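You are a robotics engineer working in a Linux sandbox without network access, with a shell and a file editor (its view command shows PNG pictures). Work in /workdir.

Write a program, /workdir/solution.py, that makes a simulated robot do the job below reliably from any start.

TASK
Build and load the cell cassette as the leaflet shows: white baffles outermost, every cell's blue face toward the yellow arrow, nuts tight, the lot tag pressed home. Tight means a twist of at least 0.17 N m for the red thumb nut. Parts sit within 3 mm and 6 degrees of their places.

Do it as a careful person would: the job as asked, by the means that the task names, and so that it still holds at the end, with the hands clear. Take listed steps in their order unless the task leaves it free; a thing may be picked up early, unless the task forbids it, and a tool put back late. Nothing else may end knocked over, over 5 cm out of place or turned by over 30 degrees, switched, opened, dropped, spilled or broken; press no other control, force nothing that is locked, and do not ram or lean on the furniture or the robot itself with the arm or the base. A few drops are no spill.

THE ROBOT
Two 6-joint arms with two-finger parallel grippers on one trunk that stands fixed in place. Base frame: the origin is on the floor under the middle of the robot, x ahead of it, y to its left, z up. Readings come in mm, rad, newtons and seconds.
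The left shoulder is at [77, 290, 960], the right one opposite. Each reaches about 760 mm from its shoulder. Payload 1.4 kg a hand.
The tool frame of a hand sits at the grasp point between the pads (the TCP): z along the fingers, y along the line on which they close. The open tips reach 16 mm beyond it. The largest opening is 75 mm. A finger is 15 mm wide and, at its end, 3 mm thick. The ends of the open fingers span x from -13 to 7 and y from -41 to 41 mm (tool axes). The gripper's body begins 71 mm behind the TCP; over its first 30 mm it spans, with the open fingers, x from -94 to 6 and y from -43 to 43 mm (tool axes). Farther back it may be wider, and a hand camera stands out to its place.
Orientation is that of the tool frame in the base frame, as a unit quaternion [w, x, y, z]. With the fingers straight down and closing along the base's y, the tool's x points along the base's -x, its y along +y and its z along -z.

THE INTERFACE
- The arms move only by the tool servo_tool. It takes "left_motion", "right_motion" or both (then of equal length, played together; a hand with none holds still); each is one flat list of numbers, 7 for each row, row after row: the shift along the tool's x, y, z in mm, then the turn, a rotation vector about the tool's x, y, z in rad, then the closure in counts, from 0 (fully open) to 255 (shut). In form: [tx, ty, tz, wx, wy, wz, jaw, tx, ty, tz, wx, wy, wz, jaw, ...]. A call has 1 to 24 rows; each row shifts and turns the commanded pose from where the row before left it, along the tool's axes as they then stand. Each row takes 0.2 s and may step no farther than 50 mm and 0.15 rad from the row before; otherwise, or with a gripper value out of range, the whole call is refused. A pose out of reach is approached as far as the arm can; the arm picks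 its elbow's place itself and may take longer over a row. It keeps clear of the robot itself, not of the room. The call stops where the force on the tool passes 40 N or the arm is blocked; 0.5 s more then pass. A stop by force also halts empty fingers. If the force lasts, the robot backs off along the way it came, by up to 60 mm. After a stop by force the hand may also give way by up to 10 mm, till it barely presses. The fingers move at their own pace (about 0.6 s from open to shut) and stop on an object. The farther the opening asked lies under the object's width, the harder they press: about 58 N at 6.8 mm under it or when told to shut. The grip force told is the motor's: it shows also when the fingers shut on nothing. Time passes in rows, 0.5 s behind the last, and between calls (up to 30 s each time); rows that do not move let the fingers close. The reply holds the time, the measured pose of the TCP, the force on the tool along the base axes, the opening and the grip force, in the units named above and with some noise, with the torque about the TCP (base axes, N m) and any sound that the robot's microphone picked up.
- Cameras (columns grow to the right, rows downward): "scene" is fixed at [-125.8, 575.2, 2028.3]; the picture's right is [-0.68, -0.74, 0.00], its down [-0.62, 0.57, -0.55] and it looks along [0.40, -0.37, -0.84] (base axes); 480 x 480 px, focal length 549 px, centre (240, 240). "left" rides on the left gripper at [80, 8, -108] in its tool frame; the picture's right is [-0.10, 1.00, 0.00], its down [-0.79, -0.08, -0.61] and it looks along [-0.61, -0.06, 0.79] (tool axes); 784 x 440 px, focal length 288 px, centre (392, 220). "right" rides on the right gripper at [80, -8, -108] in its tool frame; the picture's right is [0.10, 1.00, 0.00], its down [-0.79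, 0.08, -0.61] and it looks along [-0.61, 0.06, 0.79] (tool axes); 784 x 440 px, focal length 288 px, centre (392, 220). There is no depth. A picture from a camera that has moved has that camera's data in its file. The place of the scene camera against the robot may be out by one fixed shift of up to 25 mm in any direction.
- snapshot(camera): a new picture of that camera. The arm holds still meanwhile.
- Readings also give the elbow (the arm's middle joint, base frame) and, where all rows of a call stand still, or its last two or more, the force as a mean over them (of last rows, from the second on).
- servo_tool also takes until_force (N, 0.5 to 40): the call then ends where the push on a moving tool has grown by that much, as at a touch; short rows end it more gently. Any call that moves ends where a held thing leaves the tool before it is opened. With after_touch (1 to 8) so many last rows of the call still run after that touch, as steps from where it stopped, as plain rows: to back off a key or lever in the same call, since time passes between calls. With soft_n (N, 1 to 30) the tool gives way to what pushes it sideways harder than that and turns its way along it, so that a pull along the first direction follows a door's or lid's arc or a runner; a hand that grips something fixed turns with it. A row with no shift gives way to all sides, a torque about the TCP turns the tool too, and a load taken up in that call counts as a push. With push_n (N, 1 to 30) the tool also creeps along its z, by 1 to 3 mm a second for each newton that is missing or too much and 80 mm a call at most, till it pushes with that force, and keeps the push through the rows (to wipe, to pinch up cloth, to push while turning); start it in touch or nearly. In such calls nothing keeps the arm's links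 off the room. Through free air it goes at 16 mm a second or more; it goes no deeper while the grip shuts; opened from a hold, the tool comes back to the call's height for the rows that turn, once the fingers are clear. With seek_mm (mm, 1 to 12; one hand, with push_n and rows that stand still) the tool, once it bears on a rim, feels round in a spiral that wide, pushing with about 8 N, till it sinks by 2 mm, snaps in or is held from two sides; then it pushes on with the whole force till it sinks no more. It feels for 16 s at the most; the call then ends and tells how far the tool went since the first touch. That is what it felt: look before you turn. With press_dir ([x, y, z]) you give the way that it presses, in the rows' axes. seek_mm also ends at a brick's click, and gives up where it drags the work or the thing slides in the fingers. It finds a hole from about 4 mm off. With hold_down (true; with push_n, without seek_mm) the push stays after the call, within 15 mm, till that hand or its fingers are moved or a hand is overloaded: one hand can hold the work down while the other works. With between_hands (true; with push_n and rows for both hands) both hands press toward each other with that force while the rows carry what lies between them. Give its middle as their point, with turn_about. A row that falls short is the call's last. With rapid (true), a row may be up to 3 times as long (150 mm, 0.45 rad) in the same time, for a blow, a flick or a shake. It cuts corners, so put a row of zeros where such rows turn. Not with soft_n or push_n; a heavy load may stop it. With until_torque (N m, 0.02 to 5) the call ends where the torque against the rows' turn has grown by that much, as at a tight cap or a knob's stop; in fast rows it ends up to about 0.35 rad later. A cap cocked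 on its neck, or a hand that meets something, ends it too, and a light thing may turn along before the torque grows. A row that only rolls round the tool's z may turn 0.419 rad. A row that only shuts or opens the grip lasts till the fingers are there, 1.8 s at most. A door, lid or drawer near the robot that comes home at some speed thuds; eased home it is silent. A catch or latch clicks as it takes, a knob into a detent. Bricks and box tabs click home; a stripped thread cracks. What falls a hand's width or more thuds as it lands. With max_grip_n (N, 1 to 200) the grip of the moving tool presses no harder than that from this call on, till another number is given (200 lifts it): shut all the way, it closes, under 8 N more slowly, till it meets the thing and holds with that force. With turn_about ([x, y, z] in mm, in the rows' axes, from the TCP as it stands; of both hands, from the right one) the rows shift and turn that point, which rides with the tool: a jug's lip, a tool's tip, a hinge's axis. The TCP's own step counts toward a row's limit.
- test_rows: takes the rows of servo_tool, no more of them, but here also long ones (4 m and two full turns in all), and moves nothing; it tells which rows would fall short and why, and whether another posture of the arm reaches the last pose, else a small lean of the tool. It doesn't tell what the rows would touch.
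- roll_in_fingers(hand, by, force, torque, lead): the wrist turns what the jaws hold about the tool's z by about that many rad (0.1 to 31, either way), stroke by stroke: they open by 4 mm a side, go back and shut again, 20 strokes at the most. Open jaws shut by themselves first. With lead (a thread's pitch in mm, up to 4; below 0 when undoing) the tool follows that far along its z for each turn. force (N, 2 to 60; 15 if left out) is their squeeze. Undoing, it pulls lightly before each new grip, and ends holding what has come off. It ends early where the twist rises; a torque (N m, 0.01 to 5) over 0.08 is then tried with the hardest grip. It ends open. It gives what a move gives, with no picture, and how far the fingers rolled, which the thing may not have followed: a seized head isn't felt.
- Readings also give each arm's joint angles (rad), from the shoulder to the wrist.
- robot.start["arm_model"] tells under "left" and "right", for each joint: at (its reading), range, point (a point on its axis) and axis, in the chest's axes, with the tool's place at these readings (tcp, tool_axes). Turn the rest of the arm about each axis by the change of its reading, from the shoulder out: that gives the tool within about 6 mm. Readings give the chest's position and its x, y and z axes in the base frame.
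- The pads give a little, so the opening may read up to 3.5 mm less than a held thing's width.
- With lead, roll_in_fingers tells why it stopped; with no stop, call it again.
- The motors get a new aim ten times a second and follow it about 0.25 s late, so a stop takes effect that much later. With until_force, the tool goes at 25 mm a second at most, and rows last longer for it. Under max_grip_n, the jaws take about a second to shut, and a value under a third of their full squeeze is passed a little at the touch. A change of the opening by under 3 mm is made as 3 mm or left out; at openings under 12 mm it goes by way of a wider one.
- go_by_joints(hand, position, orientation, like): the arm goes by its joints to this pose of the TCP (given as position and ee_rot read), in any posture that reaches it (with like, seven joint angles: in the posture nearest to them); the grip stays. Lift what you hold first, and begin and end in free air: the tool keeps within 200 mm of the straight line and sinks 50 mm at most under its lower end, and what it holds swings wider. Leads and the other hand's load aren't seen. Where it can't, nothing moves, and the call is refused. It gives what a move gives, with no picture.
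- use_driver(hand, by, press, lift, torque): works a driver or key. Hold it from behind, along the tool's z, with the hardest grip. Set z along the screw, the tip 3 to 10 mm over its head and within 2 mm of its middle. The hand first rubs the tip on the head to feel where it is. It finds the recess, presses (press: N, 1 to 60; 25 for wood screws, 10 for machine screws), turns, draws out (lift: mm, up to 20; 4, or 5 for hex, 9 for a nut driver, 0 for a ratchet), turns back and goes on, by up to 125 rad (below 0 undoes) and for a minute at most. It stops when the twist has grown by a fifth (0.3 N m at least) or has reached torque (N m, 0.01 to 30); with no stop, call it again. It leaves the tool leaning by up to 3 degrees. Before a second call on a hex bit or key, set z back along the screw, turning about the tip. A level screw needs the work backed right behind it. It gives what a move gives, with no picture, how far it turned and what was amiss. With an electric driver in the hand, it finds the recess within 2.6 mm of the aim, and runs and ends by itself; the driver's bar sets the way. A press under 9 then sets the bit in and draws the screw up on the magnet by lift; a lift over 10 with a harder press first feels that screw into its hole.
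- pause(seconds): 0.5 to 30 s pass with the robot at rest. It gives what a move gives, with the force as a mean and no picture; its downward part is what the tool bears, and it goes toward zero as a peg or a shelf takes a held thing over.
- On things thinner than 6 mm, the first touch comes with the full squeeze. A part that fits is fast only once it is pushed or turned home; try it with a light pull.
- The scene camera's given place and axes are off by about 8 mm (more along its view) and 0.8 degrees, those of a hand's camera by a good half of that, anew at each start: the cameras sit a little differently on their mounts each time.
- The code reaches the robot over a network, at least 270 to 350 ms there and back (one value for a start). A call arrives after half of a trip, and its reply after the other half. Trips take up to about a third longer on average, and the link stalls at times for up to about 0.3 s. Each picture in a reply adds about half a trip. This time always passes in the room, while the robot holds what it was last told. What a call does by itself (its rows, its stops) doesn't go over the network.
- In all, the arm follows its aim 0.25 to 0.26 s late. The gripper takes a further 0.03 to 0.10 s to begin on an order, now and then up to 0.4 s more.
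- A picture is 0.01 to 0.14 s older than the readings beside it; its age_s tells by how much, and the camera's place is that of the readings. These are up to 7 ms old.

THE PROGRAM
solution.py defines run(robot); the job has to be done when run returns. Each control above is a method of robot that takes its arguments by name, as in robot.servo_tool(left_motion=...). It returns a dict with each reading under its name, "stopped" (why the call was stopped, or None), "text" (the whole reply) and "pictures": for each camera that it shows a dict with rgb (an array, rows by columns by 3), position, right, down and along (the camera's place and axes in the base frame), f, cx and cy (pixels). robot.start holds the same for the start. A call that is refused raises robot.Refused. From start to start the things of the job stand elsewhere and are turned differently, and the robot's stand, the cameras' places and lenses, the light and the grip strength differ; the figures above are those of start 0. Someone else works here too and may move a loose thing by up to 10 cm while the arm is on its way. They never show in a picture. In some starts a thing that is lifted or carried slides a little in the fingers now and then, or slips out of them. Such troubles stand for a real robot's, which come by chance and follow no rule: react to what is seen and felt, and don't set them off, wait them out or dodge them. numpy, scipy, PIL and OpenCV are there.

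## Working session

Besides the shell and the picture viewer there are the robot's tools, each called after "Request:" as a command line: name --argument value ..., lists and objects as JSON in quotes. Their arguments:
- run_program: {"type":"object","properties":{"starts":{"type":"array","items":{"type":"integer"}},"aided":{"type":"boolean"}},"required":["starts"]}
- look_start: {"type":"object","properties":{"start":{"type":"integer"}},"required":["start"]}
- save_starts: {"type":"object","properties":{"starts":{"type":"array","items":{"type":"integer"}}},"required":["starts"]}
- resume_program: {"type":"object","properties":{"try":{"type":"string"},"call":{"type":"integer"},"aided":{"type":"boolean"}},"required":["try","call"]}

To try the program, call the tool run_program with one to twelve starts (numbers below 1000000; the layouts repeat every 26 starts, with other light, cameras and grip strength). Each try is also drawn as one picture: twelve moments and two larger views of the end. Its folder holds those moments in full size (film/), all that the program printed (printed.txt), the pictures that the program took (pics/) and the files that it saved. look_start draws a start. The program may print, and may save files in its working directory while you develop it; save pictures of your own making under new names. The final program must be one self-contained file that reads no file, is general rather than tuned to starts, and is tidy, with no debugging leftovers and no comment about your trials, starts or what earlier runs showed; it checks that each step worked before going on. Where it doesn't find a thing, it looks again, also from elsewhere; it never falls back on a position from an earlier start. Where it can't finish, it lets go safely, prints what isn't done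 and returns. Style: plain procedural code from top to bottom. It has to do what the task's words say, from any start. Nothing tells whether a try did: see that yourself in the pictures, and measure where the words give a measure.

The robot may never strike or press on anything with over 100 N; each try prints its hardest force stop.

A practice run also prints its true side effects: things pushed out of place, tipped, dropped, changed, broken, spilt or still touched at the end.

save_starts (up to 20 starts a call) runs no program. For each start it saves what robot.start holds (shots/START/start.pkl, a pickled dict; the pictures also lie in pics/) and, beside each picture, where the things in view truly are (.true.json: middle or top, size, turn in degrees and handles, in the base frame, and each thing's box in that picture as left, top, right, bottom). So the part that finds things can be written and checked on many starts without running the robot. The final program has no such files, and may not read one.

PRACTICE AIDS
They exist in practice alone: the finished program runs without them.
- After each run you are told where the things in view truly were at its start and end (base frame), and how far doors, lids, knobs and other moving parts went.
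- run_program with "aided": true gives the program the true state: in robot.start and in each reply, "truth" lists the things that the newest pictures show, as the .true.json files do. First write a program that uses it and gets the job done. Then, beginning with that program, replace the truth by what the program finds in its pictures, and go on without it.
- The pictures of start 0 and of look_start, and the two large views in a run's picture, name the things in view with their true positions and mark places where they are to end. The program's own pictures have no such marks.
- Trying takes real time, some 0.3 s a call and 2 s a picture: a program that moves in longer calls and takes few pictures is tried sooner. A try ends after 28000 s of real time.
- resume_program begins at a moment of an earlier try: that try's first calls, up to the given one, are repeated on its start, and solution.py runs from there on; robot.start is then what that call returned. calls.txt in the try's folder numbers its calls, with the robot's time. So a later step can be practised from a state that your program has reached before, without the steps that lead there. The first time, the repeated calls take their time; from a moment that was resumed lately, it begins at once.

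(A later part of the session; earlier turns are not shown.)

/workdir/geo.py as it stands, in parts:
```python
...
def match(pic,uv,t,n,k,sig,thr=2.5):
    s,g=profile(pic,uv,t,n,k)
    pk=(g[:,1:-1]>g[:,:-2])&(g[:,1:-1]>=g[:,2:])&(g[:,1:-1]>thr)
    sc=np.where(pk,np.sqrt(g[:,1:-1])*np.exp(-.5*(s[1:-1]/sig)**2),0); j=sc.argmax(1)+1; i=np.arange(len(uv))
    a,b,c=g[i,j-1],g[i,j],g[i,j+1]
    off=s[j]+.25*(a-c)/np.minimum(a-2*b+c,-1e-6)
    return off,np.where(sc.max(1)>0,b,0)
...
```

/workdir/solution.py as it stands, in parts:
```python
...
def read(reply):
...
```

Request:
run_program --starts '[20,21,22,23,24,25,8,11,13,14,1,5]' --aided true

```text
start 20: the program ran to its end; ended at 2096 s after 953 calls; force stops 0; side effects: none; picture: runs/028_start20/film.png
truly, at the start (base frame, mm): cassette base middle [478.0, 29.0, 790.0], turned -89.0 degrees; end plate middle [665.0, 414.0, 781.0], turned -84.0 degrees; side comb middle [540.0, 230.0, 747.0], turned -8.0 degrees; end plate middle [670.0, 360.0, 781.0], turned -84.0 degrees; side comb middle [576.0, 304.0, 747.0], turned 178.0 degrees; baffle plate middle [530.0, -250.0, 780.0], turned -107.0 degrees; half-cut solar cell middle [383.0, -204.0, 780.0], turned -107.0 degrees; half-cut solar cell middle [404.0, -211.0, 780.0], turned -107.0 degrees; half-cut solar cell middle [425.0, -217.0, 780.0], turned -107.0 degrees; half-cut solar cell middle [446.0, -224.0, 780.0], turned -107.0 degrees; half-cut solar cell middle [467.0, -231.0, 780.0], turned -107.0 degrees; half-cut solar cell middle [488.0, -237.0, 780.0], turned -107.0 degrees; half-cut solar cell middle [509.0, -244.0, 780.0], turned -107.0 degrees; baffle plate middle [551.0, -257.0, 780.0], turned -107.0 degrees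; locking bar middle [332.0, 119.0, 745.0], turned -87.0 degrees; red thumb nut middle [652.0, -94.0, 747.0], turned -115.0 degrees
truly, at the end (base frame, mm): cassette base middle [584.0, -49.0, 790.0], turned -168.0 degrees; end plate middle [460.0, -76.0, 783.0], turned -168.0 degrees; side comb middle [557.0, 13.0, 801.0], turned -168.0 degrees; end plate middle [683.0, -27.0, 783.0], turned -168.0 degrees; side comb middle [586.0, -117.0, 801.0], turned 12.0 degrees; baffle plate middle [486.0, -71.0, 782.0], turned 102.0 degrees; half-cut solar cell middle [529.0, -62.0, 782.0], turned 102.0 degrees; half-cut solar cell middle [550.0, -58.0, 782.0], turned 102.0 degrees; half-cut solar cell middle [593.0, -47.0, 782.0], turned 102.0 degrees; half-cut solar cell middle [571.0, -52.0, 782.0], turned 102.0 degrees; half-cut solar cell middle [635.0, -38.0, 782.0], turned 102.0 degrees; half-cut solar cell middle [614.0, -43.0, 782.0], turned 102.0 degrees; half-cut solar cell middle [507.0, -66.0, 782.0], turned 102.0 degrees; baffle plate middle [657.0, -32.0, 782.0], turned 102.0 degrees; locking bar middle [572.0, -53.0, 821.0], turned -168.0 degrees; red thumb nut middle [444.0, -369.0, 747.0], turned -166.0 degrees
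Trying again: cell 4 is not where it was
Trying again: nut 1 is not where it was
Trying again: stopped in row 5 (right hand): the held thing left the tool; the commanded pose is now the measured one
Trying again: out of reach
Trying again: out of reach
Trying again: out of reach
Trying again: out of reach
Trying again: out of reach
Trying again: out of reach
Trying again: out of reach
Trying again: out of reach
Trying again: out of reach
Giving up: too many attempts
Not done: nut 1, nut 2

start 21: the program ran to its end; ended at 811 s after 338 calls; force stops 0; side effects: none; picture: runs/028_start21/film.png
truly, at the start (base frame, mm): cassette base middle [483.0, 55.0, 790.0], turned -86.0 degrees; end plate middle [556.0, 421.0, 781.0], turned -73.0 degrees; side comb middle [555.0, 237.0, 747.0], turned -2.0 degrees; end plate middle [571.0, 369.0, 781.0], turned -73.0 degrees; side comb middle [469.0, 288.0, 747.0], turned -3.0 degrees; baffle plate middle [594.0, -235.0, 780.0], turned -75.0 degrees; half-cut solar cell middle [445.0, -275.0, 780.0], turned -75.0 degrees; half-cut solar cell middle [466.0, -269.0, 780.0], turned -75.0 degrees; half-cut solar cell middle [488.0, -264.0, 780.0], turned -75.0 degrees; half-cut solar cell middle [509.0, -258.0, 780.0], turned -75.0 degrees; half-cut solar cell middle [530.0, -252.0, 780.0], turned -75.0 degrees; half-cut solar cell middle [551.0, -246.0, 780.0], turned -75.0 degrees; half-cut solar cell middle [573.0, -241.0, 780.0], turned -75.0 degrees; baffle plate middle [615.0, -229.0, 780.0], turned -75.0 degrees; locking bar middle [357.0, 70.0, 745.0], turned -90.0 degrees; red thumb nut middle [683.0, -110.0, 747.0], turned -45.0 degrees
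truly, at the end (base frame, mm): cassette base middle [446.0, -7.0, 790.0], turned -69.0 degrees; end plate middle [409.0, 87.0, 783.0], turned -70.0 degrees; side comb middle [512.0, 5.0, 801.0], turned 111.0 degrees; end plate middle [491.0, -125.0, 783.0], turned -69.0 degrees; side comb middle [388.0, -42.0, 801.0], turned -69.0 degrees; baffle plate middle [594.0, -235.0, 780.0], turned -75.0 degrees; half-cut solar cell middle [445.0, -275.0, 780.0], turned -75.0 degrees; half-cut solar cell middle [466.0, -269.0, 780.0], turned -75.0 degrees; half-cut solar cell middle [488.0, -264.0, 780.0], turned -75.0 degrees; half-cut solar cell middle [509.0, -258.0, 780.0], turned -75.0 degrees; half-cut solar cell middle [530.0, -252.0, 780.0], turned -75.0 degrees; half-cut solar cell middle [551.0, -246.0, 780.0], turned -75.0 degrees; half-cut solar cell middle [573.0, -241.0, 780.0], turned -75.0 degrees; baffle plate middle [615.0, -229.0, 780.0], turned -75.0 degrees; locking bar middle [468.0, 274.0, 745.0], turned 9.0 degrees; red thumb nut middle [683.0, -110.0, 747.0], turned -45.0 degrees
Giving up: no way to mount baffle 1
Not done: baffle 1, baffle 2, cell 1, cell 2, cell 3, cell 4, cell 5, cell 6, cell 7, bar, nut 1, nut 2

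start 22: the program ran to its end; ended at 937 s after 479 calls; force stops 0; side effects: none; picture: runs/028_start22/film.png
truly, at the start (base frame, mm): cassette base middle [495.0, 53.0, 790.0], turned -90.0 degrees; end plate middle [635.0, 405.0, 781.0], turned -94.0 degrees; side comb middle [521.0, 256.0, 747.0], turned -1.0 degrees; end plate middle [631.0, 351.0, 781.0], turned -94.0 degrees; side comb middle [520.0, 295.0, 747.0], turned -2.0 degrees; baffle plate middle [595.0, -180.0, 780.0], turned -82.0 degrees; half-cut solar cell middle [442.0, -201.0, 780.0], turned -82.0 degrees; half-cut solar cell middle [464.0, -198.0, 780.0], turned -82.0 degrees; half-cut solar cell middle [486.0, -195.0, 780.0], turned -82.0 degrees; half-cut solar cell middle [507.0, -192.0, 780.0], turned -82.0 degrees; half-cut solar cell middle [529.0, -189.0, 780.0], turned -82.0 degrees; half-cut solar cell middle [551.0, -186.0, 780.0], turned -82.0 degrees; half-cut solar cell middle [573.0, -183.0, 780.0], turned -82.0 degrees; baffle plate middle [616.0, -177.0, 780.0], turned -82.0 degrees; locking bar middle [345.0, 90.0, 745.0], turned -97.0 degrees; red thumb nut middle [344.0, -112.0, 747.0], turned 74.0 degrees
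truly, at the end (base frame, mm): cassette base middle [439.0, 70.0, 790.0], turned -100.0 degrees; end plate middle [635.0, 405.0, 781.0], turned -94.0 degrees; side comb middle [521.0, 256.0, 747.0], turned -1.0 degrees; end plate middle [631.0, 351.0, 781.0], turned -94.0 degrees; side comb middle [520.0, 295.0, 747.0], turned -2.0 degrees; baffle plate middle [595.0, -180.0, 780.0], turned -82.0 degrees; half-cut solar cell middle [442.0, -201.0, 780.0], turned -82.0 degrees; half-cut solar cell middle [464.0, -198.0, 780.0], turned -82.0 degrees; half-cut solar cell middle [486.0, -195.0, 780.0], turned -82.0 degrees; half-cut solar cell middle [507.0, -192.0, 780.0], turned -82.0 degrees; half-cut solar cell middle [529.0, -189.0, 780.0], turned -82.0 degrees; half-cut solar cell middle [551.0, -186.0, 780.0], turned -82.0 degrees; half-cut solar cell middle [573.0, -183.0, 780.0], turned -82.0 degrees; baffle plate middle [616.0, -177.0, 780.0], turned -82.0 degrees; locking bar middle [460.0, 470.0, 745.0], turned 11.0 degrees; red thumb nut middle [344.0, -112.0, 747.0], turned 74.0 degrees
Trying again: tag is not where it was
Giving up: too many attempts
Not done: tag, end plate 1, end plate 2, comb 1, comb 2, baffle 1, baffle 2, cell 1, cell 2, cell 3, cell 4, cell 5, cell 6, cell 7, bar, nut 1, nut 2

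start 23: the program ran to its end; ended at 2163 s after 1020 calls; force stops 0; side effects: cs nut0 is still touched; picture: runs/028_start23/film.png
truly, at the start (base frame, mm): cassette base middle [511.0, 62.0, 790.0], turned -84.0 degrees; end plate middle [525.0, 433.0, 781.0], turned -103.0 degrees; side comb middle [510.0, 249.0, 747.0], turned 0.0 degrees; end plate middle [513.0, 381.0, 781.0], turned -103.0 degrees; side comb middle [586.0, 290.0, 747.0], turned 179.0 degrees; baffle plate middle [579.0, -263.0, 780.0], turned -120.0 degrees; half-cut solar cell middle [446.0, -186.0, 780.0], turned -120.0 degrees; half-cut solar cell middle [465.0, -197.0, 780.0], turned -120.0 degrees; half-cut solar cell middle [484.0, -208.0, 780.0], turned -120.0 degrees; half-cut solar cell middle [503.0, -219.0, 780.0], turned -120.0 degrees; half-cut solar cell middle [522.0, -230.0, 780.0], turned -120.0 degrees; half-cut solar cell middle [541.0, -241.0, 780.0], turned -120.0 degrees; half-cut solar cell middle [560.0, -252.0, 780.0], turned -120.0 degrees; baffle plate middle [599.0, -273.0, 780.0], turned -120.0 degrees; locking bar middle [351.0, 45.0, 745.0], turned -92.0 degrees; red thumb nut middle [327.0, -147.0, 747.0], turned 53.0 degrees
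truly, at the end (base frame, mm): cassette base middle [511.0, 62.0, 790.0], turned -84.0 degrees; end plate middle [525.0, -64.0, 783.0], turned -84.0 degrees; side comb middle [446.0, 43.0, 801.0], turned -84.0 degrees; end plate middle [500.0, 163.0, 783.0], turned -84.0 degrees; side comb middle [579.0, 57.0, 801.0], turned 96.0 degrees; baffle plate middle [522.0, -38.0, 782.0], turned -174.0 degrees; half-cut solar cell middle [519.0, -16.0, 782.0], turned -174.0 degrees; half-cut solar cell middle [511.0, 72.0, 782.0], turned -174.0 degrees; half-cut solar cell middle [514.0, 28.0, 782.0], turned -174.0 degrees; half-cut solar cell middle [518.0, 6.0, 782.0], turned -174.0 degrees; half-cut solar cell middle [513.0, 50.0, 782.0], turned -174.0 degrees; half-cut solar cell middle [509.0, 93.0, 782.0], turned -174.0 degrees; half-cut solar cell middle [507.0, 116.0, 782.0], turned -174.0 degrees; baffle plate middle [504.0, 137.0, 782.0], turned -174.0 degrees; locking bar middle [512.0, 49.0, 821.0], turned -84.0 degrees; red thumb nut middle [500.0, 163.0, 833.0], turned -7.0 degrees
          ^^^^^^^^^^^^^^^^^^^^^^^^^^^^
SystemError: dev cap

start 24: the program ran to its end; ended at 2226 s after 1088 calls; force stops 0; side effects: cs bar is still touched; cs nut1 is still touched; picture: runs/028_start24/film.png
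truly, at the start (base frame, mm): cassette base middle [467.0, -16.0, 790.0], turned -83.0 degrees; end plate middle [488.0, 407.0, 781.0], turned -76.0 degrees; side comb middle [490.0, 208.0, 747.0], turned -3.0 degrees; end plate middle [501.0, 355.0, 781.0], turned -76.0 degrees; side comb middle [488.0, 257.0, 747.0], turned 3.0 degrees; baffle plate middle [519.0, -310.0, 780.0], turned -95.0 degrees; half-cut solar cell middle [365.0, -297.0, 780.0], turned -95.0 degrees; half-cut solar cell middle [387.0, -298.0, 780.0], turned -95.0 degrees; half-cut solar cell middle [409.0, -300.0, 780.0], turned -95.0 degrees; half-cut solar cell middle [431.0, -302.0, 780.0], turned -95.0 degrees; half-cut solar cell middle [453.0, -304.0, 780.0], turned -95.0 degrees; half-cut solar cell middle [475.0, -306.0, 780.0], turned -95.0 degrees; half-cut solar cell middle [497.0, -308.0, 780.0], turned -95.0 degrees; baffle plate middle [541.0, -312.0, 780.0], turned -95.0 degrees; locking bar middle [270.0, -164.0, 745.0], turned 92.0 degrees; red thumb nut middle [319.0, -195.0, 747.0], turned 5.0 degrees
truly, at the end (base frame, mm): cassette base middle [466.0, -15.0, 790.0], turned -84.0 degrees; end plate middle [454.0, 86.0, 783.0], turned -84.0 degrees; side comb middle [400.0, -35.0, 801.0], turned -84.0 degrees; end plate middle [479.0, -142.0, 783.0], turned -84.0 degrees; side comb middle [533.0, -20.0, 801.0], turned 96.0 degrees; baffle plate middle [478.0, -115.0, 782.0], turned -173.0 degrees; half-cut solar cell middle [461.0, 16.0, 782.0], turned -173.0 degrees; half-cut solar cell middle [466.0, -28.0, 782.0], turned -173.0 degrees; half-cut solar cell middle [464.0, -7.0, 782.0], turned -174.0 degrees; half-cut solar cell middle [460.0, 38.0, 782.0],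 turned -174.0 degrees; half-cut solar cell middle [473.0, -94.0, 782.0], turned -173.0 degrees; half-cut solar cell middle [473.0, -71.0, 782.0], turned -173.0 degrees; half-cut solar cell middle [470.0, -50.0, 782.0], turned -173.0 degrees; baffle plate middle [456.0, 59.0, 782.0], turned -173.0 degrees; locking bar middle [467.0, -29.0, 821.0], turned 96.0 degrees; red thumb nut middle [319.0, -195.0, 747.0], turned 5.0 degrees
          ^^^^^^^^^^^^^^^^^^^^^^^^^^^^
SystemError: dev cap

start 25: the program ran to its end; ended at 2745 s after 1135 calls; force stops 0; side effects: none; picture: runs/028_start25/film.png
truly, at the start (base frame, mm): cassette base middle [491.0, 85.0, 790.0], turned -93.0 degrees; end plate middle [520.0, 455.0, 781.0], turned -92.0 degrees; side comb middle [409.0, 296.0, 747.0], turned -2.0 degrees; end plate middle [518.0, 401.0, 781.0], turned -92.0 degrees; side comb middle [430.0, 355.0, 747.0], turned -1.0 degrees; baffle plate middle [577.0, -192.0, 780.0], turned -106.0 degrees; half-cut solar cell middle [429.0, -150.0, 780.0], turned -106.0 degrees; half-cut solar cell middle [450.0, -156.0, 780.0], turned -106.0 degrees; half-cut solar cell middle [471.0, -162.0, 780.0], turned -106.0 degrees; half-cut solar cell middle [492.0, -168.0, 780.0], turned -106.0 degrees; half-cut solar cell middle [513.0, -174.0, 780.0], turned -106.0 degrees; half-cut solar cell middle [535.0, -180.0, 780.0], turned -106.0 degrees; half-cut solar cell middle [556.0, -186.0, 780.0], turned -106.0 degrees; baffle plate middle [598.0, -198.0, 780.0], turned -106.0 degrees; locking bar middle [349.0, 67.0, 745.0], turned 83.0 degrees; red thumb nut middle [351.0, -128.0, 747.0], turned -95.0 degrees
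truly, at the end (base frame, mm): cassette base middle [492.0, 85.0, 790.0], turned -93.0 degrees; end plate middle [497.0, 186.0, 783.0], turned -93.0 degrees; side comb middle [558.0, 70.0, 801.0], turned 87.0 degrees; end plate middle [485.0, -42.0, 783.0], turned -93.0 degrees; side comb middle [424.0, 76.0, 801.0], turned -93.0 degrees; baffle plate middle [487.0, -16.0, 782.0], turned 177.0 degrees; half-cut solar cell middle [490.0, 73.0, 782.0], turned 177.0 degrees; half-cut solar cell middle [455.0, -136.0, 780.0], turned -106.0 degrees; half-cut solar cell middle [491.0, 50.0, 782.0], turned 177.0 degrees; half-cut solar cell middle [492.0, -168.0, 780.0], turned -106.0 degrees; half-cut solar cell middle [490.0, 28.0, 782.0], turned 177.0 degrees; half-cut solar cell middle [488.0, 6.0, 782.0], turned 177.0 degrees; half-cut solar cell middle [555.0, -188.0, 780.0], turned -106.0 degrees; baffle plate middle [496.0, 160.0, 782.0], turned 177.0 degrees; locking bar middle [349.0, 67.0, 745.0], turned 83.0 degrees; red thumb nut middle [351.0, -128.0, 747.0], turned -95.0 degrees
Trying again: out of reach
Trying again: out of reach
Trying again: out of reach
Trying again: stopped in row 8 (right hand): the arm was blocked; the commanded pose is now the measured one
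Trying again: no grip on baffle 2
Trying again: out of reach
Trying again: out of reach
Trying again: out of reach
Trying again: out of reach
Trying again: out of reach
Trying again: out of reach
Trying again: out of reach
Trying again: out of reach
Trying again: out of reach
Trying again: out of reach
Trying again: out of reach
Trying again: out of reach
Trying again: out of reach
Trying again: out of reach
Trying again: out of reach
Trying again: out of reach
Trying again: out of reach
Trying again: out of reach
Trying again: out of reach
Trying again: out of reach
Trying again: out of reach
Giving up: too many attempts
Not done: cell 2, cell 3, cell 7, bar, nut 1, nut 2

start 8: the program ran to its end; ended at 1118 s after 451 calls; force stops 0; side effects: cs bar is still touched; picture: runs/028_start8/film.png
truly, at the start (base frame, mm): cassette base middle [487.0, 18.0, 790.0], turned 89.0 degrees; end plate middle [581.0, 435.0, 781.0], turned -108.0 degrees; side comb middle [656.0, 98.0, 747.0], turned -99.0 degrees; end plate middle [564.0, 384.0, 781.0], turned -108.0 degrees; side comb middle [526.0, 275.0, 747.0], turned -177.0 degrees; baffle plate middle [499.0, -239.0, 780.0], turned -74.0 degrees; half-cut solar cell middle [351.0, -282.0, 780.0], turned -74.0 degrees; half-cut solar cell middle [372.0, -276.0, 780.0], turned -74.0 degrees; half-cut solar cell middle [393.0, -270.0, 780.0], turned -74.0 degrees; half-cut solar cell middle [414.0, -264.0, 780.0], turned -74.0 degrees; half-cut solar cell middle [435.0, -258.0, 780.0], turned -74.0 degrees; half-cut solar cell middle [456.0, -251.0, 780.0], turned -74.0 degrees; half-cut solar cell middle [478.0, -245.0, 780.0], turned -74.0 degrees; baffle plate middle [520.0, -233.0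, 780.0], turned -74.0 degrees; locking bar middle [335.0, 75.0, 745.0], turned -95.0 degrees; red thumb nut middle [636.0, -129.0, 747.0], turned -36.0 degrees
truly, at the end (base frame, mm): cassette base middle [421.0, 18.0, 790.0], turned 81.0 degrees; end plate middle [581.0, 435.0, 781.0], turned -108.0 degrees; side comb middle [633.0, 104.0, 747.0], turned -96.0 degrees; end plate middle [564.0, 384.0, 781.0], turned -108.0 degrees; side comb middle [526.0, 275.0, 747.0], turned -177.0 degrees; baffle plate middle [499.0, -239.0, 780.0], turned -74.0 degrees; half-cut solar cell middle [351.0, -282.0, 780.0], turned -74.0 degrees; half-cut solar cell middle [372.0, -276.0, 780.0], turned -74.0 degrees; half-cut solar cell middle [393.0, -270.0, 780.0], turned -74.0 degrees; half-cut solar cell middle [414.0, -264.0, 780.0], turned -74.0 degrees; half-cut solar cell middle [435.0, -258.0, 780.0], turned -74.0 degrees; half-cut solar cell middle [456.0, -251.0, 780.0], turned -74.0 degrees; half-cut solar cell middle [478.0, -245.0, 780.0], turned -74.0 degrees; baffle plate middle [520.0, -233.0, 780.0], turned -74.0 degrees; locking bar middle [628.0, 72.0, 830.0], turned -60.0 degrees; red thumb nut middle [636.0, -129.0, 747.0], turned -36.0 degrees
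          ^^^^^^^^^^^^^^^^^^^^^^^^^^^^
SystemError: dev cap

start 11: the program ran to its end; ended at 2356 s after 1172 calls; force stops 0; side effects: cs nut1 is still touched; picture: runs/028_start11/film.png
truly, at the start (base frame, mm): cassette base middle [530.0, -63.0, 790.0], turned -76.0 degrees; end plate middle [575.0, 318.0, 781.0], turned -76.0 degrees; side comb middle [490.0, 127.0, 747.0], turned -1.0 degrees; end plate middle [589.0, 266.0, 781.0], turned -76.0 degrees; side comb middle [464.0, 199.0, 747.0], turned 3.0 degrees; baffle plate middle [576.0, -372.0, 780.0], turned -100.0 degrees; half-cut solar cell middle [424.0, -344.0, 780.0], turned -100.0 degrees; half-cut solar cell middle [446.0, -348.0, 780.0], turned -100.0 degrees; half-cut solar cell middle [467.0, -352.0, 780.0], turned -100.0 degrees; half-cut solar cell middle [489.0, -356.0, 780.0], turned -100.0 degrees; half-cut solar cell middle [511.0, -360.0, 780.0], turned -100.0 degrees; half-cut solar cell middle [532.0, -364.0, 780.0], turned -100.0 degrees; half-cut solar cell middle [554.0, -368.0, 780.0], turned -100.0 degrees; baffle plate middle [597.0, -375.0, 780.0], turned -100.0 degrees; locking bar middle [340.0, -43.0, 745.0], turned -97.0 degrees; red thumb nut middle [752.0, -265.0, 747.0], turned -24.0 degrees
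truly, at the end (base frame, mm): cassette base middle [455.0, -29.0, 790.0], turned -113.0 degrees; end plate middle [494.0, 65.0, 783.0], turned -113.0 degrees; side comb middle [511.0, -66.0, 801.0], turned 67.0 degrees; end plate middle [405.0, -146.0, 783.0], turned -113.0 degrees; side comb middle [388.0, -15.0, 801.0], turned -113.0 degrees; baffle plate middle [484.0, 40.0, 782.0], turned -22.0 degrees; half-cut solar cell middle [449.0, -40.0, 782.0], turned 158.0 degrees; half-cut solar cell middle [424.0, -101.0, 782.0], turned 157.0 degrees; half-cut solar cell middle [433.0, -82.0, 782.0], turned 157.0 degrees; half-cut solar cell middle [465.0, 0.0, 782.0], turned 158.0 degrees; half-cut solar cell middle [440.0, -61.0, 782.0], turned 157.0 degrees; half-cut solar cell middle [476.0, 21.0, 782.0], turned 158.0 degrees; half-cut solar cell middle [457.0, -20.0, 782.0], turned 158.0 degrees; baffle plate middle [416.0, -121.0, 782.0], turned -23.0 degrees; locking bar middle [450.0, -42.0, 821.0], turned 67.0 degrees; red thumb nut middle [745.0, -263.0, 747.0], turned -21.0 degrees
          ^^^^^^^^^^^^^^^^^^^^^^^^^^^^
SystemError: dev cap

start 13: the program ran to its end; ended at 773 s after 305 calls; force stops 0; side effects: none; picture: runs/028_start13/film.png
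truly, at the start (base frame, mm): cassette base middle [450.0, 123.0, 790.0], turned -89.0 degrees; end plate middle [486.0, 481.0, 781.0], turned -78.0 degrees; side comb middle [629.0, 164.0, 747.0], turned -93.0 degrees; end plate middle [497.0, 429.0, 781.0], turned -78.0 degrees; side comb middle [390.0, 349.0, 747.0], turned -8.0 degrees; baffle plate middle [584.0, -200.0, 780.0], turned -89.0 degrees; half-cut solar cell middle [430.0, -202.0, 780.0], turned -89.0 degrees; half-cut solar cell middle [452.0, -202.0, 780.0], turned -89.0 degrees; half-cut solar cell middle [474.0, -202.0, 780.0], turned -89.0 degrees; half-cut solar cell middle [496.0, -201.0, 780.0], turned -89.0 degrees; half-cut solar cell middle [518.0, -201.0, 780.0], turned -89.0 degrees; half-cut solar cell middle [540.0, -201.0, 780.0], turned -89.0 degrees; half-cut solar cell middle [562.0, -200.0, 780.0], turned -89.0 degrees; baffle plate middle [606.0, -200.0, 780.0], turned -89.0 degrees; locking bar middle [572.0, 136.0, 745.0], turned 89.0 degrees; red thumb nut middle [294.0, 101.0, 747.0], turned -150.0 degrees
truly, at the end (base frame, mm): cassette base middle [385.0, 61.0, 790.0], turned -108.0 degrees; end plate middle [345.0, -59.0, 783.0], turned -108.0 degrees; side comb middle [653.0, 111.0, 747.0], turned -93.0 degrees; end plate middle [417.0, 157.0, 783.0], turned -108.0 degrees; side comb middle [318.0, 69.0, 801.0], turned -108.0 degrees; baffle plate middle [584.0, -200.0, 780.0], turned -89.0 degrees; half-cut solar cell middle [430.0, -202.0, 780.0], turned -89.0 degrees; half-cut solar cell middle [452.0, -202.0, 780.0], turned -89.0 degrees; half-cut solar cell middle [474.0, -202.0, 780.0], turned -89.0 degrees; half-cut solar cell middle [496.0, -201.0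, 780.0], turned -89.0 degrees; half-cut solar cell middle [518.0, -201.0, 780.0], turned -89.0 degrees; half-cut solar cell middle [540.0, -201.0, 780.0], turned -89.0 degrees; half-cut solar cell middle [562.0, -200.0, 780.0], turned -89.0 degrees; baffle plate middle [606.0, -200.0, 780.0], turned -89.0 degrees; locking bar middle [572.0, 136.0, 745.0], turned 89.0 degrees; red thumb nut middle [328.0, 627.0, 747.0], turned -98.0 degrees
Giving up: no way to mount comb 1
Not done: comb 1, baffle 1, baffle 2, cell 1, cell 2, cell 3, cell 4, cell 5, cell 6, cell 7, bar, nut 1, nut 2

start 14: the program ran to its end; ended at 2683 s after 1308 calls; force stops 0; side effects: cs nut0 is still touched; picture: runs/028_start14/film.png
truly, at the start (base frame, mm): cassette base middle [596.0, -44.0, 790.0], turned 2.0 degrees; end plate middle [565.0, 260.0, 781.0], turned -90.0 degrees; side comb middle [489.0, 127.0, 747.0], turned 14.0 degrees; end plate middle [565.0, 206.0, 781.0], turned -90.0 degrees; side comb middle [571.0, 380.0, 747.0], turned 8.0 degrees; baffle plate middle [604.0, -348.0, 780.0], turned -73.0 degrees; half-cut solar cell middle [457.0, -393.0, 780.0], turned -73.0 degrees; half-cut solar cell middle [478.0, -387.0, 780.0], turned -73.0 degrees; half-cut solar cell middle [499.0, -380.0, 780.0], turned -73.0 degrees; half-cut solar cell middle [520.0, -374.0, 780.0], turned -73.0 degrees; half-cut solar cell middle [541.0, -367.0, 780.0], turned -73.0 degrees; half-cut solar cell middle [562.0, -361.0, 780.0], turned -73.0 degrees; half-cut solar cell middle [583.0, -354.0, 780.0], turned -73.0 degrees; baffle plate middle [625.0, -341.0, 780.0], turned -73.0 degrees; locking bar middle [408.0, -72.0, 745.0], turned -92.0 degrees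; red thumb nut middle [465.0, -183.0, 747.0], turned 111.0 degrees
truly, at the end (base frame, mm): cassette base middle [507.0, -26.0, 790.0], turned 75.0 degrees; end plate middle [481.0, -124.0, 783.0], turned -105.0 degrees; side comb middle [575.0, -30.0, 801.0], turned 75.0 degrees; end plate middle [539.0, 97.0, 783.0], turned -105.0 degrees; side comb middle [446.0, 4.0, 801.0], turned -105.0 degrees; baffle plate middle [489.0, -99.0, 782.0], turned -15.0 degrees; half-cut solar cell middle [498.0, -56.0, 782.0], turned -15.0 degrees; half-cut solar cell middle [516.0, 8.0, 782.0], turned -15.0 degrees; half-cut solar cell middle [511.0, -13.0, 782.0], turned -15.0 degrees; half-cut solar cell middle [527.0, 51.0, 782.0], turned -15.0 degrees; half-cut solar cell middle [493.0, -77.0, 782.0], turned -15.0 degrees; half-cut solar cell middle [505.0, -34.0, 782.0], turned -15.0 degrees; half-cut solar cell middle [523.0, 29.0, 782.0], turned -15.0 degrees; baffle plate middle [533.0, 72.0, 782.0], turned -15.0 degrees; locking bar middle [511.0, -13.0, 821.0], turned -105.0 degrees; red thumb nut middle [480.0, -124.0, 833.0], turned 27.0 degrees
          ^^^^^^^^^^^^^^^^^^^^^^^^^^^^
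SystemError: dev cap

start 1: the program ran to its end; ended at 2582 s after 1256 calls; force stops 0; side effects: cs nut1 is still touched; picture: runs/028_start1/film.png
truly, at the start (base frame, mm): cassette base middle [460.0, -27.0, 790.0], turned -88.0 degrees; end plate middle [486.0, 321.0, 781.0], turned -85.0 degrees; side comb middle [433.0, 149.0, 747.0], turned 3.0 degrees; end plate middle [491.0, 268.0, 781.0], turned -85.0 degrees; side comb middle [468.0, 203.0, 747.0], turned -3.0 degrees; baffle plate middle [551.0, -284.0, 780.0], turned -83.0 degrees; half-cut solar cell middle [398.0, -303.0, 780.0], turned -83.0 degrees; half-cut solar cell middle [420.0, -300.0, 780.0], turned -83.0 degrees; half-cut solar cell middle [442.0, -298.0, 780.0], turned -83.0 degrees; half-cut solar cell middle [464.0, -295.0, 780.0], turned -83.0 degrees; half-cut solar cell middle [486.0, -292.0, 780.0], turned -83.0 degrees; half-cut solar cell middle [507.0, -289.0, 780.0], turned -83.0 degrees; half-cut solar cell middle [529.0, -286.0, 780.0], turned -83.0 degrees; baffle plate middle [573.0, -281.0, 780.0], turned -83.0 degrees; locking bar middle [308.0, -42.0, 745.0], turned -92.0 degrees; red thumb nut middle [321.0, -206.0, 747.0], turned -70.0 degrees
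truly, at the end (base frame, mm): cassette base middle [458.0, -29.0, 790.0], turned -89.0 degrees; end plate middle [456.0, 73.0, 783.0], turned -89.0 degrees; side comb middle [525.0, -40.0, 801.0], turned 91.0 degrees; end plate middle [460.0, -156.0, 783.0], turned -89.0 degrees; side comb middle [392.0, -43.0, 801.0], turned -89.0 degrees; baffle plate middle [458.0, 47.0, 782.0], turned 1.0 degrees; half-cut solar cell middle [458.0, 3.0, 782.0], turned -179.0 degrees; half-cut solar cell middle [456.0, -19.0, 782.0], turned -179.0 degrees; half-cut solar cell middle [458.0, 25.0, 782.0], turned -179.0 degrees; half-cut solar cell middle [460.0, -63.0, 782.0], turned -179.0 degrees; half-cut solar cell middle [458.0, -41.0, 782.0], turned -179.0 degrees; half-cut solar cell middle [458.0, -86.0, 782.0], turned -179.0 degrees; half-cut solar cell middle [460.0, -107.0, 782.0], turned -179.0 degrees; baffle plate middle [460.0, -129.0, 782.0], turned -179.0 degrees; locking bar middle [459.0, -41.0, 821.0], turned -89.0 degrees; red thumb nut middle [321.0, -206.0, 747.0], turned -70.0 degrees
          ^^^^^^^^^^^^^^^^^^^^^^^^^^^^
SystemError: dev cap

start 5: the program ran to its end; ended at 3435 s after 1534 calls; force stops 0; side effects: none; picture: runs/028_start5/film.png
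truly, at the start (base frame, mm): cassette base middle [485.0, -8.0, 790.0], turned -80.0 degrees; end plate middle [537.0, 356.0, 781.0], turned -88.0 degrees; side comb middle [484.0, 200.0, 747.0], turned 175.0 degrees; end plate middle [539.0, 302.0, 781.0], turned -88.0 degrees; side comb middle [644.0, 475.0, 747.0], turned 171.0 degrees; baffle plate middle [535.0, -270.0, 780.0], turned -78.0 degrees; half-cut solar cell middle [384.0, -301.0, 780.0], turned -78.0 degrees; half-cut solar cell middle [406.0, -297.0, 780.0], turned -78.0 degrees; half-cut solar cell middle [427.0, -292.0, 780.0], turned -78.0 degrees; half-cut solar cell middle [449.0, -288.0, 780.0], turned -78.0 degrees; half-cut solar cell middle [470.0, -284.0, 780.0], turned -78.0 degrees; half-cut solar cell middle [492.0, -279.0, 780.0], turned -78.0 degrees; half-cut solar cell middle [513.0, -275.0, 780.0], turned -78.0 degrees; baffle plate middle [556.0, -266.0, 780.0], turned -78.0 degrees; locking bar middle [325.0, -27.0, 745.0], turned 91.0 degrees; red thumb nut middle [664.0, 38.0, 747.0], turned 108.0 degrees
truly, at the end (base frame, mm): cassette base middle [401.0, -3.0, 790.0], turned -85.0 degrees; end plate middle [392.0, 98.0, 783.0], turned -85.0 degrees; side comb middle [468.0, -10.0, 801.0], turned 95.0 degrees; end plate middle [411.0, -129.0, 783.0], turned -85.0 degrees; side comb middle [335.0, -21.0, 801.0], turned -85.0 degrees; baffle plate middle [392.0, 72.0, 782.0], turned 5.0 degrees; half-cut solar cell middle [405.0, -81.0, 782.0], turned -175.0 degrees; half-cut solar cell middle [479.0, -218.0, 767.0], turned -56.0 degrees; half-cut solar cell middle [404.0, -59.0, 782.0], turned -175.0 degrees; half-cut solar cell middle [401.0, -37.0, 782.0], turned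 -175.0 degrees; half-cut solar cell middle [399.0, -16.0, 782.0], turned -175.0 degrees; half-cut solar cell middle [396.0, 28.0, 782.0], turned -175.0 degrees; half-cut solar cell middle [398.0, 7.0, 782.0], turned -175.0 degrees; baffle plate middle [407.0, -103.0, 782.0], turned -175.0 degrees; locking bar middle [459.0, 568.0, 745.0], turned 179.0 degrees; red thumb nut middle [664.0, 38.0, 747.0], turned 108.0 degrees
Trying again: stopped in row 14 (left hand): the held thing left the tool; the commanded pose is now the measured one
Trying again: nut 1 is not where it was
Trying again: stopped in row 6 (left hand): the held thing left the tool; the commanded pose is now the measured one
Trying again: stopped in row 6 (left hand): the held thing left the tool; the commanded pose is now the measured one
Trying again: stopped in row 12 (right hand): the held thing left the tool; the commanded pose is now the measured one
Giving up: too many attempts
Not done: cell 7, bar, nut 1, nut 2
```

```bash
cd /workdir; for s in 23 24 11 14 1; do echo "== $s"; grep -n -e wrench -e stroke -e CHECKPOINT runs/028_start$s/log.txt | tail -45 | sed -E 's/ +/ /g; s/\[ /[/g' | cut -d: -f2- | awk 'NR<=4 || NR>25' | cut -c1-110; done
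```

```text
== 23
901 1966.7 wrench 22.24 [-0.07, -0.05, 0.13] [0.5, 0.7, -1.7]
903 1969.2 wrench 23.21 [-0.06, 0.04, 0.05] [-0.2, -0.2, -2.3]
905 1971.8 wrench 21.7 [-0.04, 0.0, 0.08] [2.5, 0.0, -0.2]
907 1974.3 wrench 15.12 [-0.04, 0.05, 0.14] [1.0, -0.4, -0.4]
960 2054.0 wrench 25.26 [-0.09, -0.11, 0.11] [-1.0, 1.4, -0.1]
965 2065.9 stroke 0.64 24.5 [1.35 -1.06 0.67] 0.18
973 2082.9 wrench 22.35 [0.02, 0.13, 0.22] [0.8, -0.2, 2.7]
975 2085.4 wrench 26.03 [-0.06, 0.01, 0.17] [-0.2, -0.3, 3.1]
977 2087.9 wrench 28.49 [-0.05, 0.01, 0.16] [1.3, -0.6, -0.9]
982 2097.1 stroke 0.59 0.0 [-9.86 14.39 -0.79] 0.04
990 2112.6 wrench 19.05 [-0.09, -0.1, 0.15] [-0.6, 0.9, 1.5]
992 2115.1 wrench 15.23 [0.13, 0.21, 0.12] [0.9, 0.3, 3.1]
994 2117.6 wrench 16.98 [-0.01, 0.16, 0.14] [1.2, 0.2, 1.1]
996 2120.1 wrench 20.33 [-0.11, -0.14, 0.19] [-2.3, 1.6, -0.3]
998 2122.6 wrench 20.49 [-0.02, 0.01, 0.16] [-0.6, 1.2, 0.5]
1000 2125.2 wrench 19.7 [0.05, 0.01, 0.13] [-1.5, 0.8, -0.4]
1002 2127.7 wrench 21.41 [0.01, -0.04, 0.12] [-0.2, 0.3, 0.5]
1004 2130.2 wrench 23.26 [-0.15, -0.05, 0.16] [-1.1, 1.4, -0.3]
1006 2132.6 wrench 23.06 [-0.08, -0.13, 0.1] [-0.5, 1.0, 0.3]
1008 2135.1 wrench 27.81 [-0.2, -0.08, 0.16] [-1.6, 1.6, 1.0]
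1013 2146.5 stroke 0.71 24.1 [0.37 -0.8 0.97] 0.13
 return kind(name) != "nut" or tighten(robot, name, *best_stroke(world(name)))
 tight = opening[hand] > 21 and wrench(robot, hand)
 File "solution.py", line 1954, in wrench
== 24
980 2057.9 wrench 8.36 [0.04, 0.13, 0.27] [-0.2, -0.8, 0.1]
985 2069.6 stroke 0.91 0.0 [-16.04 10.21 0.4 ] -0.03
992 2083.5 wrench 18.95 [0.07, 0.16, 0.18] [-0.4, 0.8, 0.8]
994 2086.0 wrench 15.26 [0.02, -0.07, 0.16] [0.0, 0.4, 2.0]
1045 2159.8 wrench 19.05 [-0.04, 0.26, 0.14] [1.7, -0.5, 0.9]
1047 2162.3 wrench 13.45 [0.0, 0.26, 0.18] [2.4, -1.2, 0.0]
1049 2164.9 wrench 14.7 [0.12, 0.33, 0.14] [2.2, -0.9, 1.4]
1051 2167.3 wrench 12.64 [0.06, 0.34, 0.21] [3.1, -0.7, 0.2]
1053 2169.9 wrench 14.62 [0.08, 0.37, 0.21] [3.0, -1.4, 0.2]
1055 2172.5 wrench 10.73 [0.19, 0.34, 0.19] [2.8, 0.2, -0.4]
1057 2175.0 wrench 12.13 [0.18, 0.28, 0.16] [3.2, -0.6, -0.2]
1059 2177.5 wrench 8.88 [0.39, 0.38, 0.15] [1.7, -1.5, -0.3]
1061 2180.1 wrench 10.15 [0.26, 0.37, 0.15] [3.1, -0.1, 0.7]
1063 2182.6 wrench 14.7 [0.34, 0.4, 0.19] [1.7, -1.3, 0.0]
1065 2185.2 wrench 12.7 [0.21, 0.33, 0.18] [2.1, -0.8, 0.1]
1067 2187.7 wrench 12.16 [0.2, 0.29, 0.19] [2.6, -1.0, 0.1]
1069 2190.2 wrench 12.63 [0.23, 0.28, 0.18] [1.6, 0.0, 0.4]
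1071 2192.9 wrench 12.18 [0.37, 0.32, 0.19] [2.1, -0.1, 1.4]
1073 2195.5 wrench 8.25 [0.27, 0.35, 0.19] [2.2, -0.2, 0.4]
1075 2198.2 wrench 12.67 [0.19, 0.28, 0.19] [1.7, -0.8, -1.1]
1077 2200.8 wrench 10.25 [0.23, 0.3, 0.17] [1.6, -0.6, -0.4]
1079 2203.4 wrench 12.2 [0.18, 0.21, 0.24] [1.4, -0.2, -0.8]
1084 2216.0 stroke 0.78 23.9 [8.52 -1.4 0.04] 0.14
 return kind(name) != "nut" or tighten(robot, name, *best_stroke(world(name)))
== 11
1074 2217.2 stroke 1.0 23.9 [-2.13 -0.51 0.96] 0.1
1081 2231.6 wrench 14.19 [-0.02, 0.05, 0.22] [1.3, -0.6, -0.1]
1083 2234.0 wrench 9.9 [-0.03, 0.05, 0.24] [-0.2, 0.0, -1.7]
1085 2236.5 wrench 5.68 [-0.08, -0.27, 0.32] [-0.6, 0.1, -2.4]
1138 2314.3 wrench 5.65 [-0.1, 0.27, 0.22] [-0.4, 0.5, 2.9]
1140 2316.7 wrench 7.12 [-0.08, -0.07, 0.26] [-1.0, -0.1, 2.7]
1142 2319.1 wrench 8.48 [-0.06, 0.09, 0.26] [-1.1, 0.3, 0.0]
1144 2321.5 wrench 8.47 [-0.12, -0.19, 0.31] [-1.1, 0.7, -1.6]
1146 2323.9 wrench 8.42 [0.13, 0.2, 0.21] [-1.2, -1.0, 1.9]
1148 2326.4 wrench 5.64 [-0.11, -0.23, 0.31] [-1.0, -0.2, 0.2]
1150 2328.9 wrench 8.49 [-0.02, -0.09, 0.27] [-0.4, 0.0, 2.6]
1152 2331.3 wrench 5.63 [-0.06, -0.27, 0.29] [-1.8, -1.0, 0.4]
1154 2333.8 wrench 8.49 [-0.14, -0.07, 0.28] [-1.3, 1.1, 0.4]
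1156 2336.2 wrench 7.09 [-0.05, -0.34, 0.31] [-2.3, -0.2, 1.5]
1158 2338.6 wrench 7.07 [-0.13, -0.35, 0.3] [-1.3, 0.2, -0.1]
1160 2341.0 wrench 7.08 [-0.1, 0.27, 0.27] [-0.9, -1.4, 1.6]
1162 2343.5 wrench 8.45 [0.03, 0.01, 0.3] [-1.0, -0.5, 2.0]
1164 2345.9 wrench 7.03 [-0.1, -0.1, 0.31] [-1.5, -0.3, 0.4]
1166 2348.4 wrench 7.06 [-0.15, -0.35, 0.33] [-1.4, 0.7, -1.1]
1168 2350.8 wrench 7.09 [-0.1, -0.31, 0.32] [-1.1, 1.0, 0.6]
1170 2353.3 wrench 5.66 [0.02, 0.02, 0.31] [-0.6, -0.3, 0.8]
 return kind(name) != "nut" or tighten(robot, name, *best_stroke(world(name)))
 tight = opening[hand] > 21 and wrench(robot, hand)
 File "solution.py", line 1960, in wrench
== 14
1208 2532.6 wrench 9.92 [-0.03, -0.05, 0.22] [1.4, 1.6, 0.3]
1210 2535.1 wrench 8.46 [-0.07, -0.08, 0.3] [-0.4, -0.3, -3.7]
1212 2537.5 wrench 8.34 [-0.08, -0.06, 0.28] [-1.3, -0.2, -4.7]
1214 2540.0 wrench 8.57 [-0.08, -0.13, 0.24] [-1.2, 0.9, -4.8]
1267 2619.1 wrench 17.22 [-0.02, -0.18, 0.18] [-1.2, 0.5, -0.6]
1269 2621.5 wrench 16.84 [-0.04, 0.15, 0.18] [-0.6, 0.4, 1.0]
1271 2624.0 wrench 14.55 [-0.01, -0.34, 0.2] [-2.3, -0.3, -0.4]
1273 2626.5 wrench 18.38 [0.02, -0.18, 0.22] [-1.2, 0.9, 1.8]
1275 2629.0 wrench 22.97 [0.0, -0.13, 0.16] [0.6, 1.2, 3.9]
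1277 2631.4 wrench 17.38 [0.02, -0.15, 0.19] [0.0, 1.0, 3.4]
1279 2633.9 wrench 18.47 [-0.17, -0.2, 0.2] [0.8, 1.6, 2.2]
1281 2636.4 wrench 18.99 [-0.08, -0.07, 0.23] [0.0, 1.4, 3.1]
1283 2639.0 wrench 15.54 [-0.01, -0.07, 0.21] [-0.1, 1.0, 3.1]
1288 2651.5 stroke 1.47 24.0 [10.92 -2.99 -1.21] 0.13
1295 2666.1 wrench 11.38 [-0.01, 0.1, 0.29] [0.8, 0.0, -1.6]
1297 2668.5 wrench 7.27 [-0.02, 0.19, 0.36] [2.3, 0.4, -0.4]
1299 2671.1 wrench 5.41 [-0.04, 0.07, 0.32] [1.9, 1.0, -1.7]
1301 2673.6 wrench 7.17 [-0.04, 0.03, 0.28] [-1.2, 0.0, -1.2]
1303 2676.0 wrench 5.64 [-0.07, 0.03, 0.28] [0.8, 0.8, 1.2]
1305 2678.5 wrench 4.36 [-0.04, -0.11, 0.31] [-1.6, 0.3, -0.1]
1307 2681.0 wrench 8.34 [-0.02, -0.14, 0.27] [-2.7, -0.6, -1.0]
 return kind(name) != "nut" or tighten(robot, name, *best_stroke(world(name)))
 tight = opening[hand] > 21 and wrench(robot, hand)
 File "solution.py", line 1954, in wrench
== 1
1159 2437.8 wrench 8.49 [-0.03, -0.03, 0.23] [-0.7, 0.8, -2.9]
1161 2440.4 wrench 11.65 [-0.08, 0.11, 0.27] [-0.5, 0.2, -0.5]
1163 2442.9 wrench 8.44 [-0.06, -0.12, 0.23] [0.2, 0.1, -2.6]
1165 2445.4 wrench 12.85 [0.0, 0.07, 0.23] [-0.2, 0.2, -2.0]
1216 2520.7 wrench 12.73 [-0.16, -0.29, 0.26] [-2.3, -0.2, -1.1]
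1218 2523.2 wrench 7.2 [0.0, -0.04, 0.23] [-1.4, -1.2, 0.2]
1220 2525.8 wrench 12.76 [0.02, -0.21, 0.24] [-1.6, -1.3, 0.5]
1225 2537.7 stroke 1.03 23.9 [-3.09 -1.1 -0.15] 0.15
1231 2549.5 wrench 14.2 [0.06, -0.13, 0.26] [-1.0, -0.3, 0.7]
1233 2552.1 wrench 8.43 [0.05, 0.22, 0.25] [0.9, 0.7, 2.3]
1235 2554.7 wrench 8.53 [0.04, 0.13, 0.22] [0.1, 1.3, 1.4]
1237 2557.3 wrench 8.45 [-0.03, 0.1, 0.22] [1.2, 2.3, 4.6]
1239 2559.8 wrench 11.38 [-0.05, -0.04, 0.28] [1.0, 0.0, 0.7]
1241 2562.3 wrench 12.86 [-0.05, 0.06, 0.26] [0.6, 1.6, -0.7]
1243 2564.8 wrench 12.83 [0.01, -0.17, 0.25] [1.2, 1.1, 0.8]
1245 2567.3 wrench 8.55 [-0.08, 0.19, 0.22] [1.7, 1.9, -0.1]
1247 2569.8 wrench 12.87 [-0.06, 0.15, 0.19] [2.2, 0.4, -0.6]
1249 2572.4 wrench 14.15 [-0.13, 0.05, 0.26] [1.4, 1.6, -0.3]
1251 2574.9 wrench 12.87 [-0.04, 0.23, 0.18] [1.8, 1.8, -0.1]
1253 2577.4 wrench 10.02 [-0.06, 0.18, 0.18] [0.9, -0.2, -0.3]
1255 2579.9 wrench 10.06 [-0.04, -0.12, 0.21] [-0.6, 1.5, 0.1]
 return kind(name) != "nut" or tighten(robot, name, *best_stroke(world(name)))
 tight = opening[hand] > 21 and wrench(robot, hand)
 File "solution.py", line 1954, in wrench
```

```bash
cd /workdir && for s in 23 24 11 14 1; do echo "== $s"; python - <<EOF
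import re
L=open('runs/028_start$s/log.txt').read().split('\n')
out=[];w=[]
def fl():
    global w
    if w: out.append('W[%s|%s]'%(' '.join('%.0f'%a for a,b in w[:6]),'%.2f n%d'%(sum(b for a,b in w)/len(w),len(w)))); w=[]
for l in L:
    l=re.sub(r'\[ +','[',l)
    m=re.match(r'(\d+) \S+ wrench (\S+) \[(\S+), (\S+), (\S+)\]',l)
    if m: w.append((float(m[2]),float(m[5])));continue
    m=re.match(r'(\d+) \S+ stroke (\S+) (\S+) \[(.*)\] (\S+)',l)
    if m:
        fl(); v=[float(x) for x in m[4].split()]
        out.append('%s:h%s o%s d%.0f m%s;'%(m[1],m[2],m[3],(v[0]**2+v[1]**2)**.5,m[5]))
fl(); print(' '.join(out))
EOF
done
```

```text
== 23
684:h5.78 o23.8 d1 m0.05; 689:h5.44 o24.1 d2 m0.02; 696:h5.09 o24.5 d3 m0.01; 703:h4.83 o23.8 d2 m0.03; 710:h4.5 o24.5 d2 m0.02; 717:h4.21 o24.1 d2 m0.01; 724:h3.95 o23.8 d2 m0.04; 731:h3.56 o24.5 d2 m0.04; 738:h3.22 o23.8 d2 m0.03; 745:h2.88 o24.1 d2 m0.04; 752:h2.66 o24.5 d2 m0.02; 759:h2.36 o23.8 d2 m0.01; W[29 29 35|0.05 n3] 776:h1.81 o24.1 d2 m0.06; W[40 40 38|0.01 n3] 792:h1.54 o24.5 d1 m0.06; W[36 35 32|0.04 n3] 809:h1.2 o23.8 d2 m0.03; W[29 33 31|0.06 n3] 825:h0.8 o24.5 d1 m0.07; W[24 27 29|0.09 n3] 842:h0.7 o24.1 d8 m0.05; W[11 7 11 7 8 11|0.25 n20] 893:h0.6 o24.5 d1 m0.1; W[22 23 22 15 17 13|0.21 n20] 944:h0.66 o24.1 d6 m0.13; W[18 19 21 27 25|0.16 n5] 965:h0.64 o24.5 d2 m0.18; W[22 26 28|0.18 n3] 982:h0.59 o0.0 d17 m0.04; W[19 15 17 20 20 20|0.14 n10] 1013:h0.71 o24.1 d1 m0.13;
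== 24
714:h6.17 o24.3 d1 m0.04; 721:h5.91 o23.9 d3 m0.04; 727:h5.7 o24.3 d2 m0.03; 732:h5.35 o24.5 d1 m0.02; 737:h5.06 o23.8 d2 m0.03; 742:h4.75 o24.1 d2 m0.06; 747:h4.41 o24.3 d2 m0.03; 752:h4.07 o23.8 d2 m0.01; 757:h3.68 o24.5 d1 m0.04; 762:h3.36 o23.8 d1 m0.04; 767:h3.03 o24.1 d1 m0.04; 774:h2.59 o24.5 d3 m0.04; W[36 32 32|0.04 n3] 790:h2.14 o23.8 d1 m0.07; W[30 28 32|0.06 n3] 807:h1.96 o24.5 d2 m0.07; W[29 32 32|0.02 n3] 823:h1.52 o24.3 d2 m0.01; W[34 26 28|0.06 n3] 838:h1.01 o24.5 d2 m0.09; W[15 11 17 14 17 11|0.17 n20] 887:h0.86 o0.0 d16 m0.04; W[13 7 13 15 15 13|0.21 n20] 936:h0.91 o4.9 d16 m0.03; W[13 6 6 5 8 6|0.26 n20] 985:h0.91 o0.0 d19 m-0.03; W[19 15 14 13 10 8|0.25 n20] 1035:h0.83 o0.0 d16 m0.03; W[23 17 19 13 15 13|0.18 n20] 1084:h0.78 o23.9 d9 m0.14;
== 11
797:h5.81 o24.1 d1 m0.04; 802:h5.4 o24.5 d1 m0.01; 808:h5.22 o23.8 d2 m0.05; 813:h4.93 o24.3 d1 m0.06; 819:h4.58 o24.3 d1 m0.05; 825:h4.27 o23.8 d2 m0.06; 830:h3.98 o24.3 d2 m0.02; 835:h3.83 o23.9 d1 m0.01; 841:h3.53 o23.9 d2 m0.06; 846:h3.19 o24.3 d2 m0.01; 853:h2.86 o23.8 d2 m0.0; 859:h2.43 o24.3 d2 m0.0; W[33 38 31|0.03 n3] 874:h2.1 o24.3 d1 m0.04; W[36 33 33|0.04 n3] 891:h1.99 o23.8 d2 m0.03; W[35 41 30|0.04 n3] 908:h1.7 o24.3 d1 m0.07; W[31 28 33|0.04 n3] 924:h1.26 o22.4 d9 m0.11; W[23 18 15 17 17 13|0.20 n20] 973:h1.04 o24.1 d1 m0.15; W[13 13 11 11 13 14|0.20 n20] 1024:h0.9 o24.1 d4 m0.15; W[13 8 13 7 9 13|0.23 n20] 1074:h1.0 o23.9 d2 m0.1; W[14 10 6 8 8 9|0.26 n20] 1124:h1.01 o24.3 d2 m0.06; W[14 9 8 6 7 8|0.28 n20]
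== 14
940:h5.63 o24.0 d4 m0.02; 947:h6.3 o24.2 d3 m0.03; 954:h5.99 o24.5 d4 m0.07; 960:h5.81 o24.0 d3 m0.04; 966:h5.49 o24.2 d3 m0.01; 971:h5.16 o24.2 d3 m0.06; 976:h4.83 o23.8 d3 m0.0; 981:h4.41 o24.5 d3 m0.01; 988:h4.1 o24.0 d3 m0.03; 993:h3.89 o24.2 d3 m0.06; 998:h3.48 o24.5 d3 m0.06; 1005:h3.19 o24.0 d2 m0.06; 1012:h2.95 o24.0 d3 m0.01; 1019:h2.56 o24.2 d3 m0.03; 1024:h2.25 o24.5 d3 m0.03; W[35 30 34|0.03 n3] 1039:h2.0 o24.5 d2 m0.13; W[21 14 15 14 13 14|0.18 n20] 1088:h1.69 o24.0 d4 m0.14; W[14 12 9 10 8 7|0.24 n20] 1137:h1.64 o24.5 d3 m0.1; W[14 10 9 8 8 9|0.27 n20] 1186:h1.68 o24.7 d3 m0.13; W[18 14 13 8 11 6|0.26 n20] 1237:h1.47 o24.5 d3 m0.12; W[24 16 14 23 18 20|0.20 n20] 1288:h1.47 o24.0 d11 m0.13; W[11 7 5 7 6 4|0.30 n7]
== 1
891:h5.53 o24.5 d2 m0.04; 897:h5.34 o23.9 d1 m0.04; 902:h5.09 o24.3 d1 m0.05; 907:h4.77 o23.9 d1 m0.04; 912:h4.37 o23.8 d1 m0.03; 917:h4.13 o24.5 d1 m0.06; 924:h3.92 o23.8 d2 m0.1; 931:h3.4 o24.3 d1 m0.03; 936:h3.2 o24.1 d1 m0.01; 941:h2.91 o23.8 d1 m0.02; 947:h2.7 o24.1 d2 m0.01; 952:h2.31 o24.3 d1 m0.04; W[37 40 33|0.05 n3] 967:h1.97 o23.8 d2 m0.06; W[40 34 35|0.05 n3] 982:h1.72 o24.3 d1 m0.07; W[35 35 30|0.02 n3] 997:h1.49 o23.9 d1 m0.03; W[39 37 37|0.03 n3] 1012:h1.11 o24.1 d2 m0.14; W[34 27 21 24 23 18|0.18 n19] 1059:h1.02 o0.0 d18 m0.02; W[14 16 11 14 10 11|0.25 n20] 1110:h0.96 o24.5 d2 m0.08; W[23 27 24|0.12 n3] 1127:h1.04 o24.3 d2 m0.1; W[21 21 17 17 18 13|0.22 n20] 1176:h0.9 o24.1 d2 m0.15; W[14 10 11 10 14 13|0.21 n20] 1225:h1.03 o23.9 d3 m0.15; W[14 8 9 8 11 13|0.23 n13]
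```

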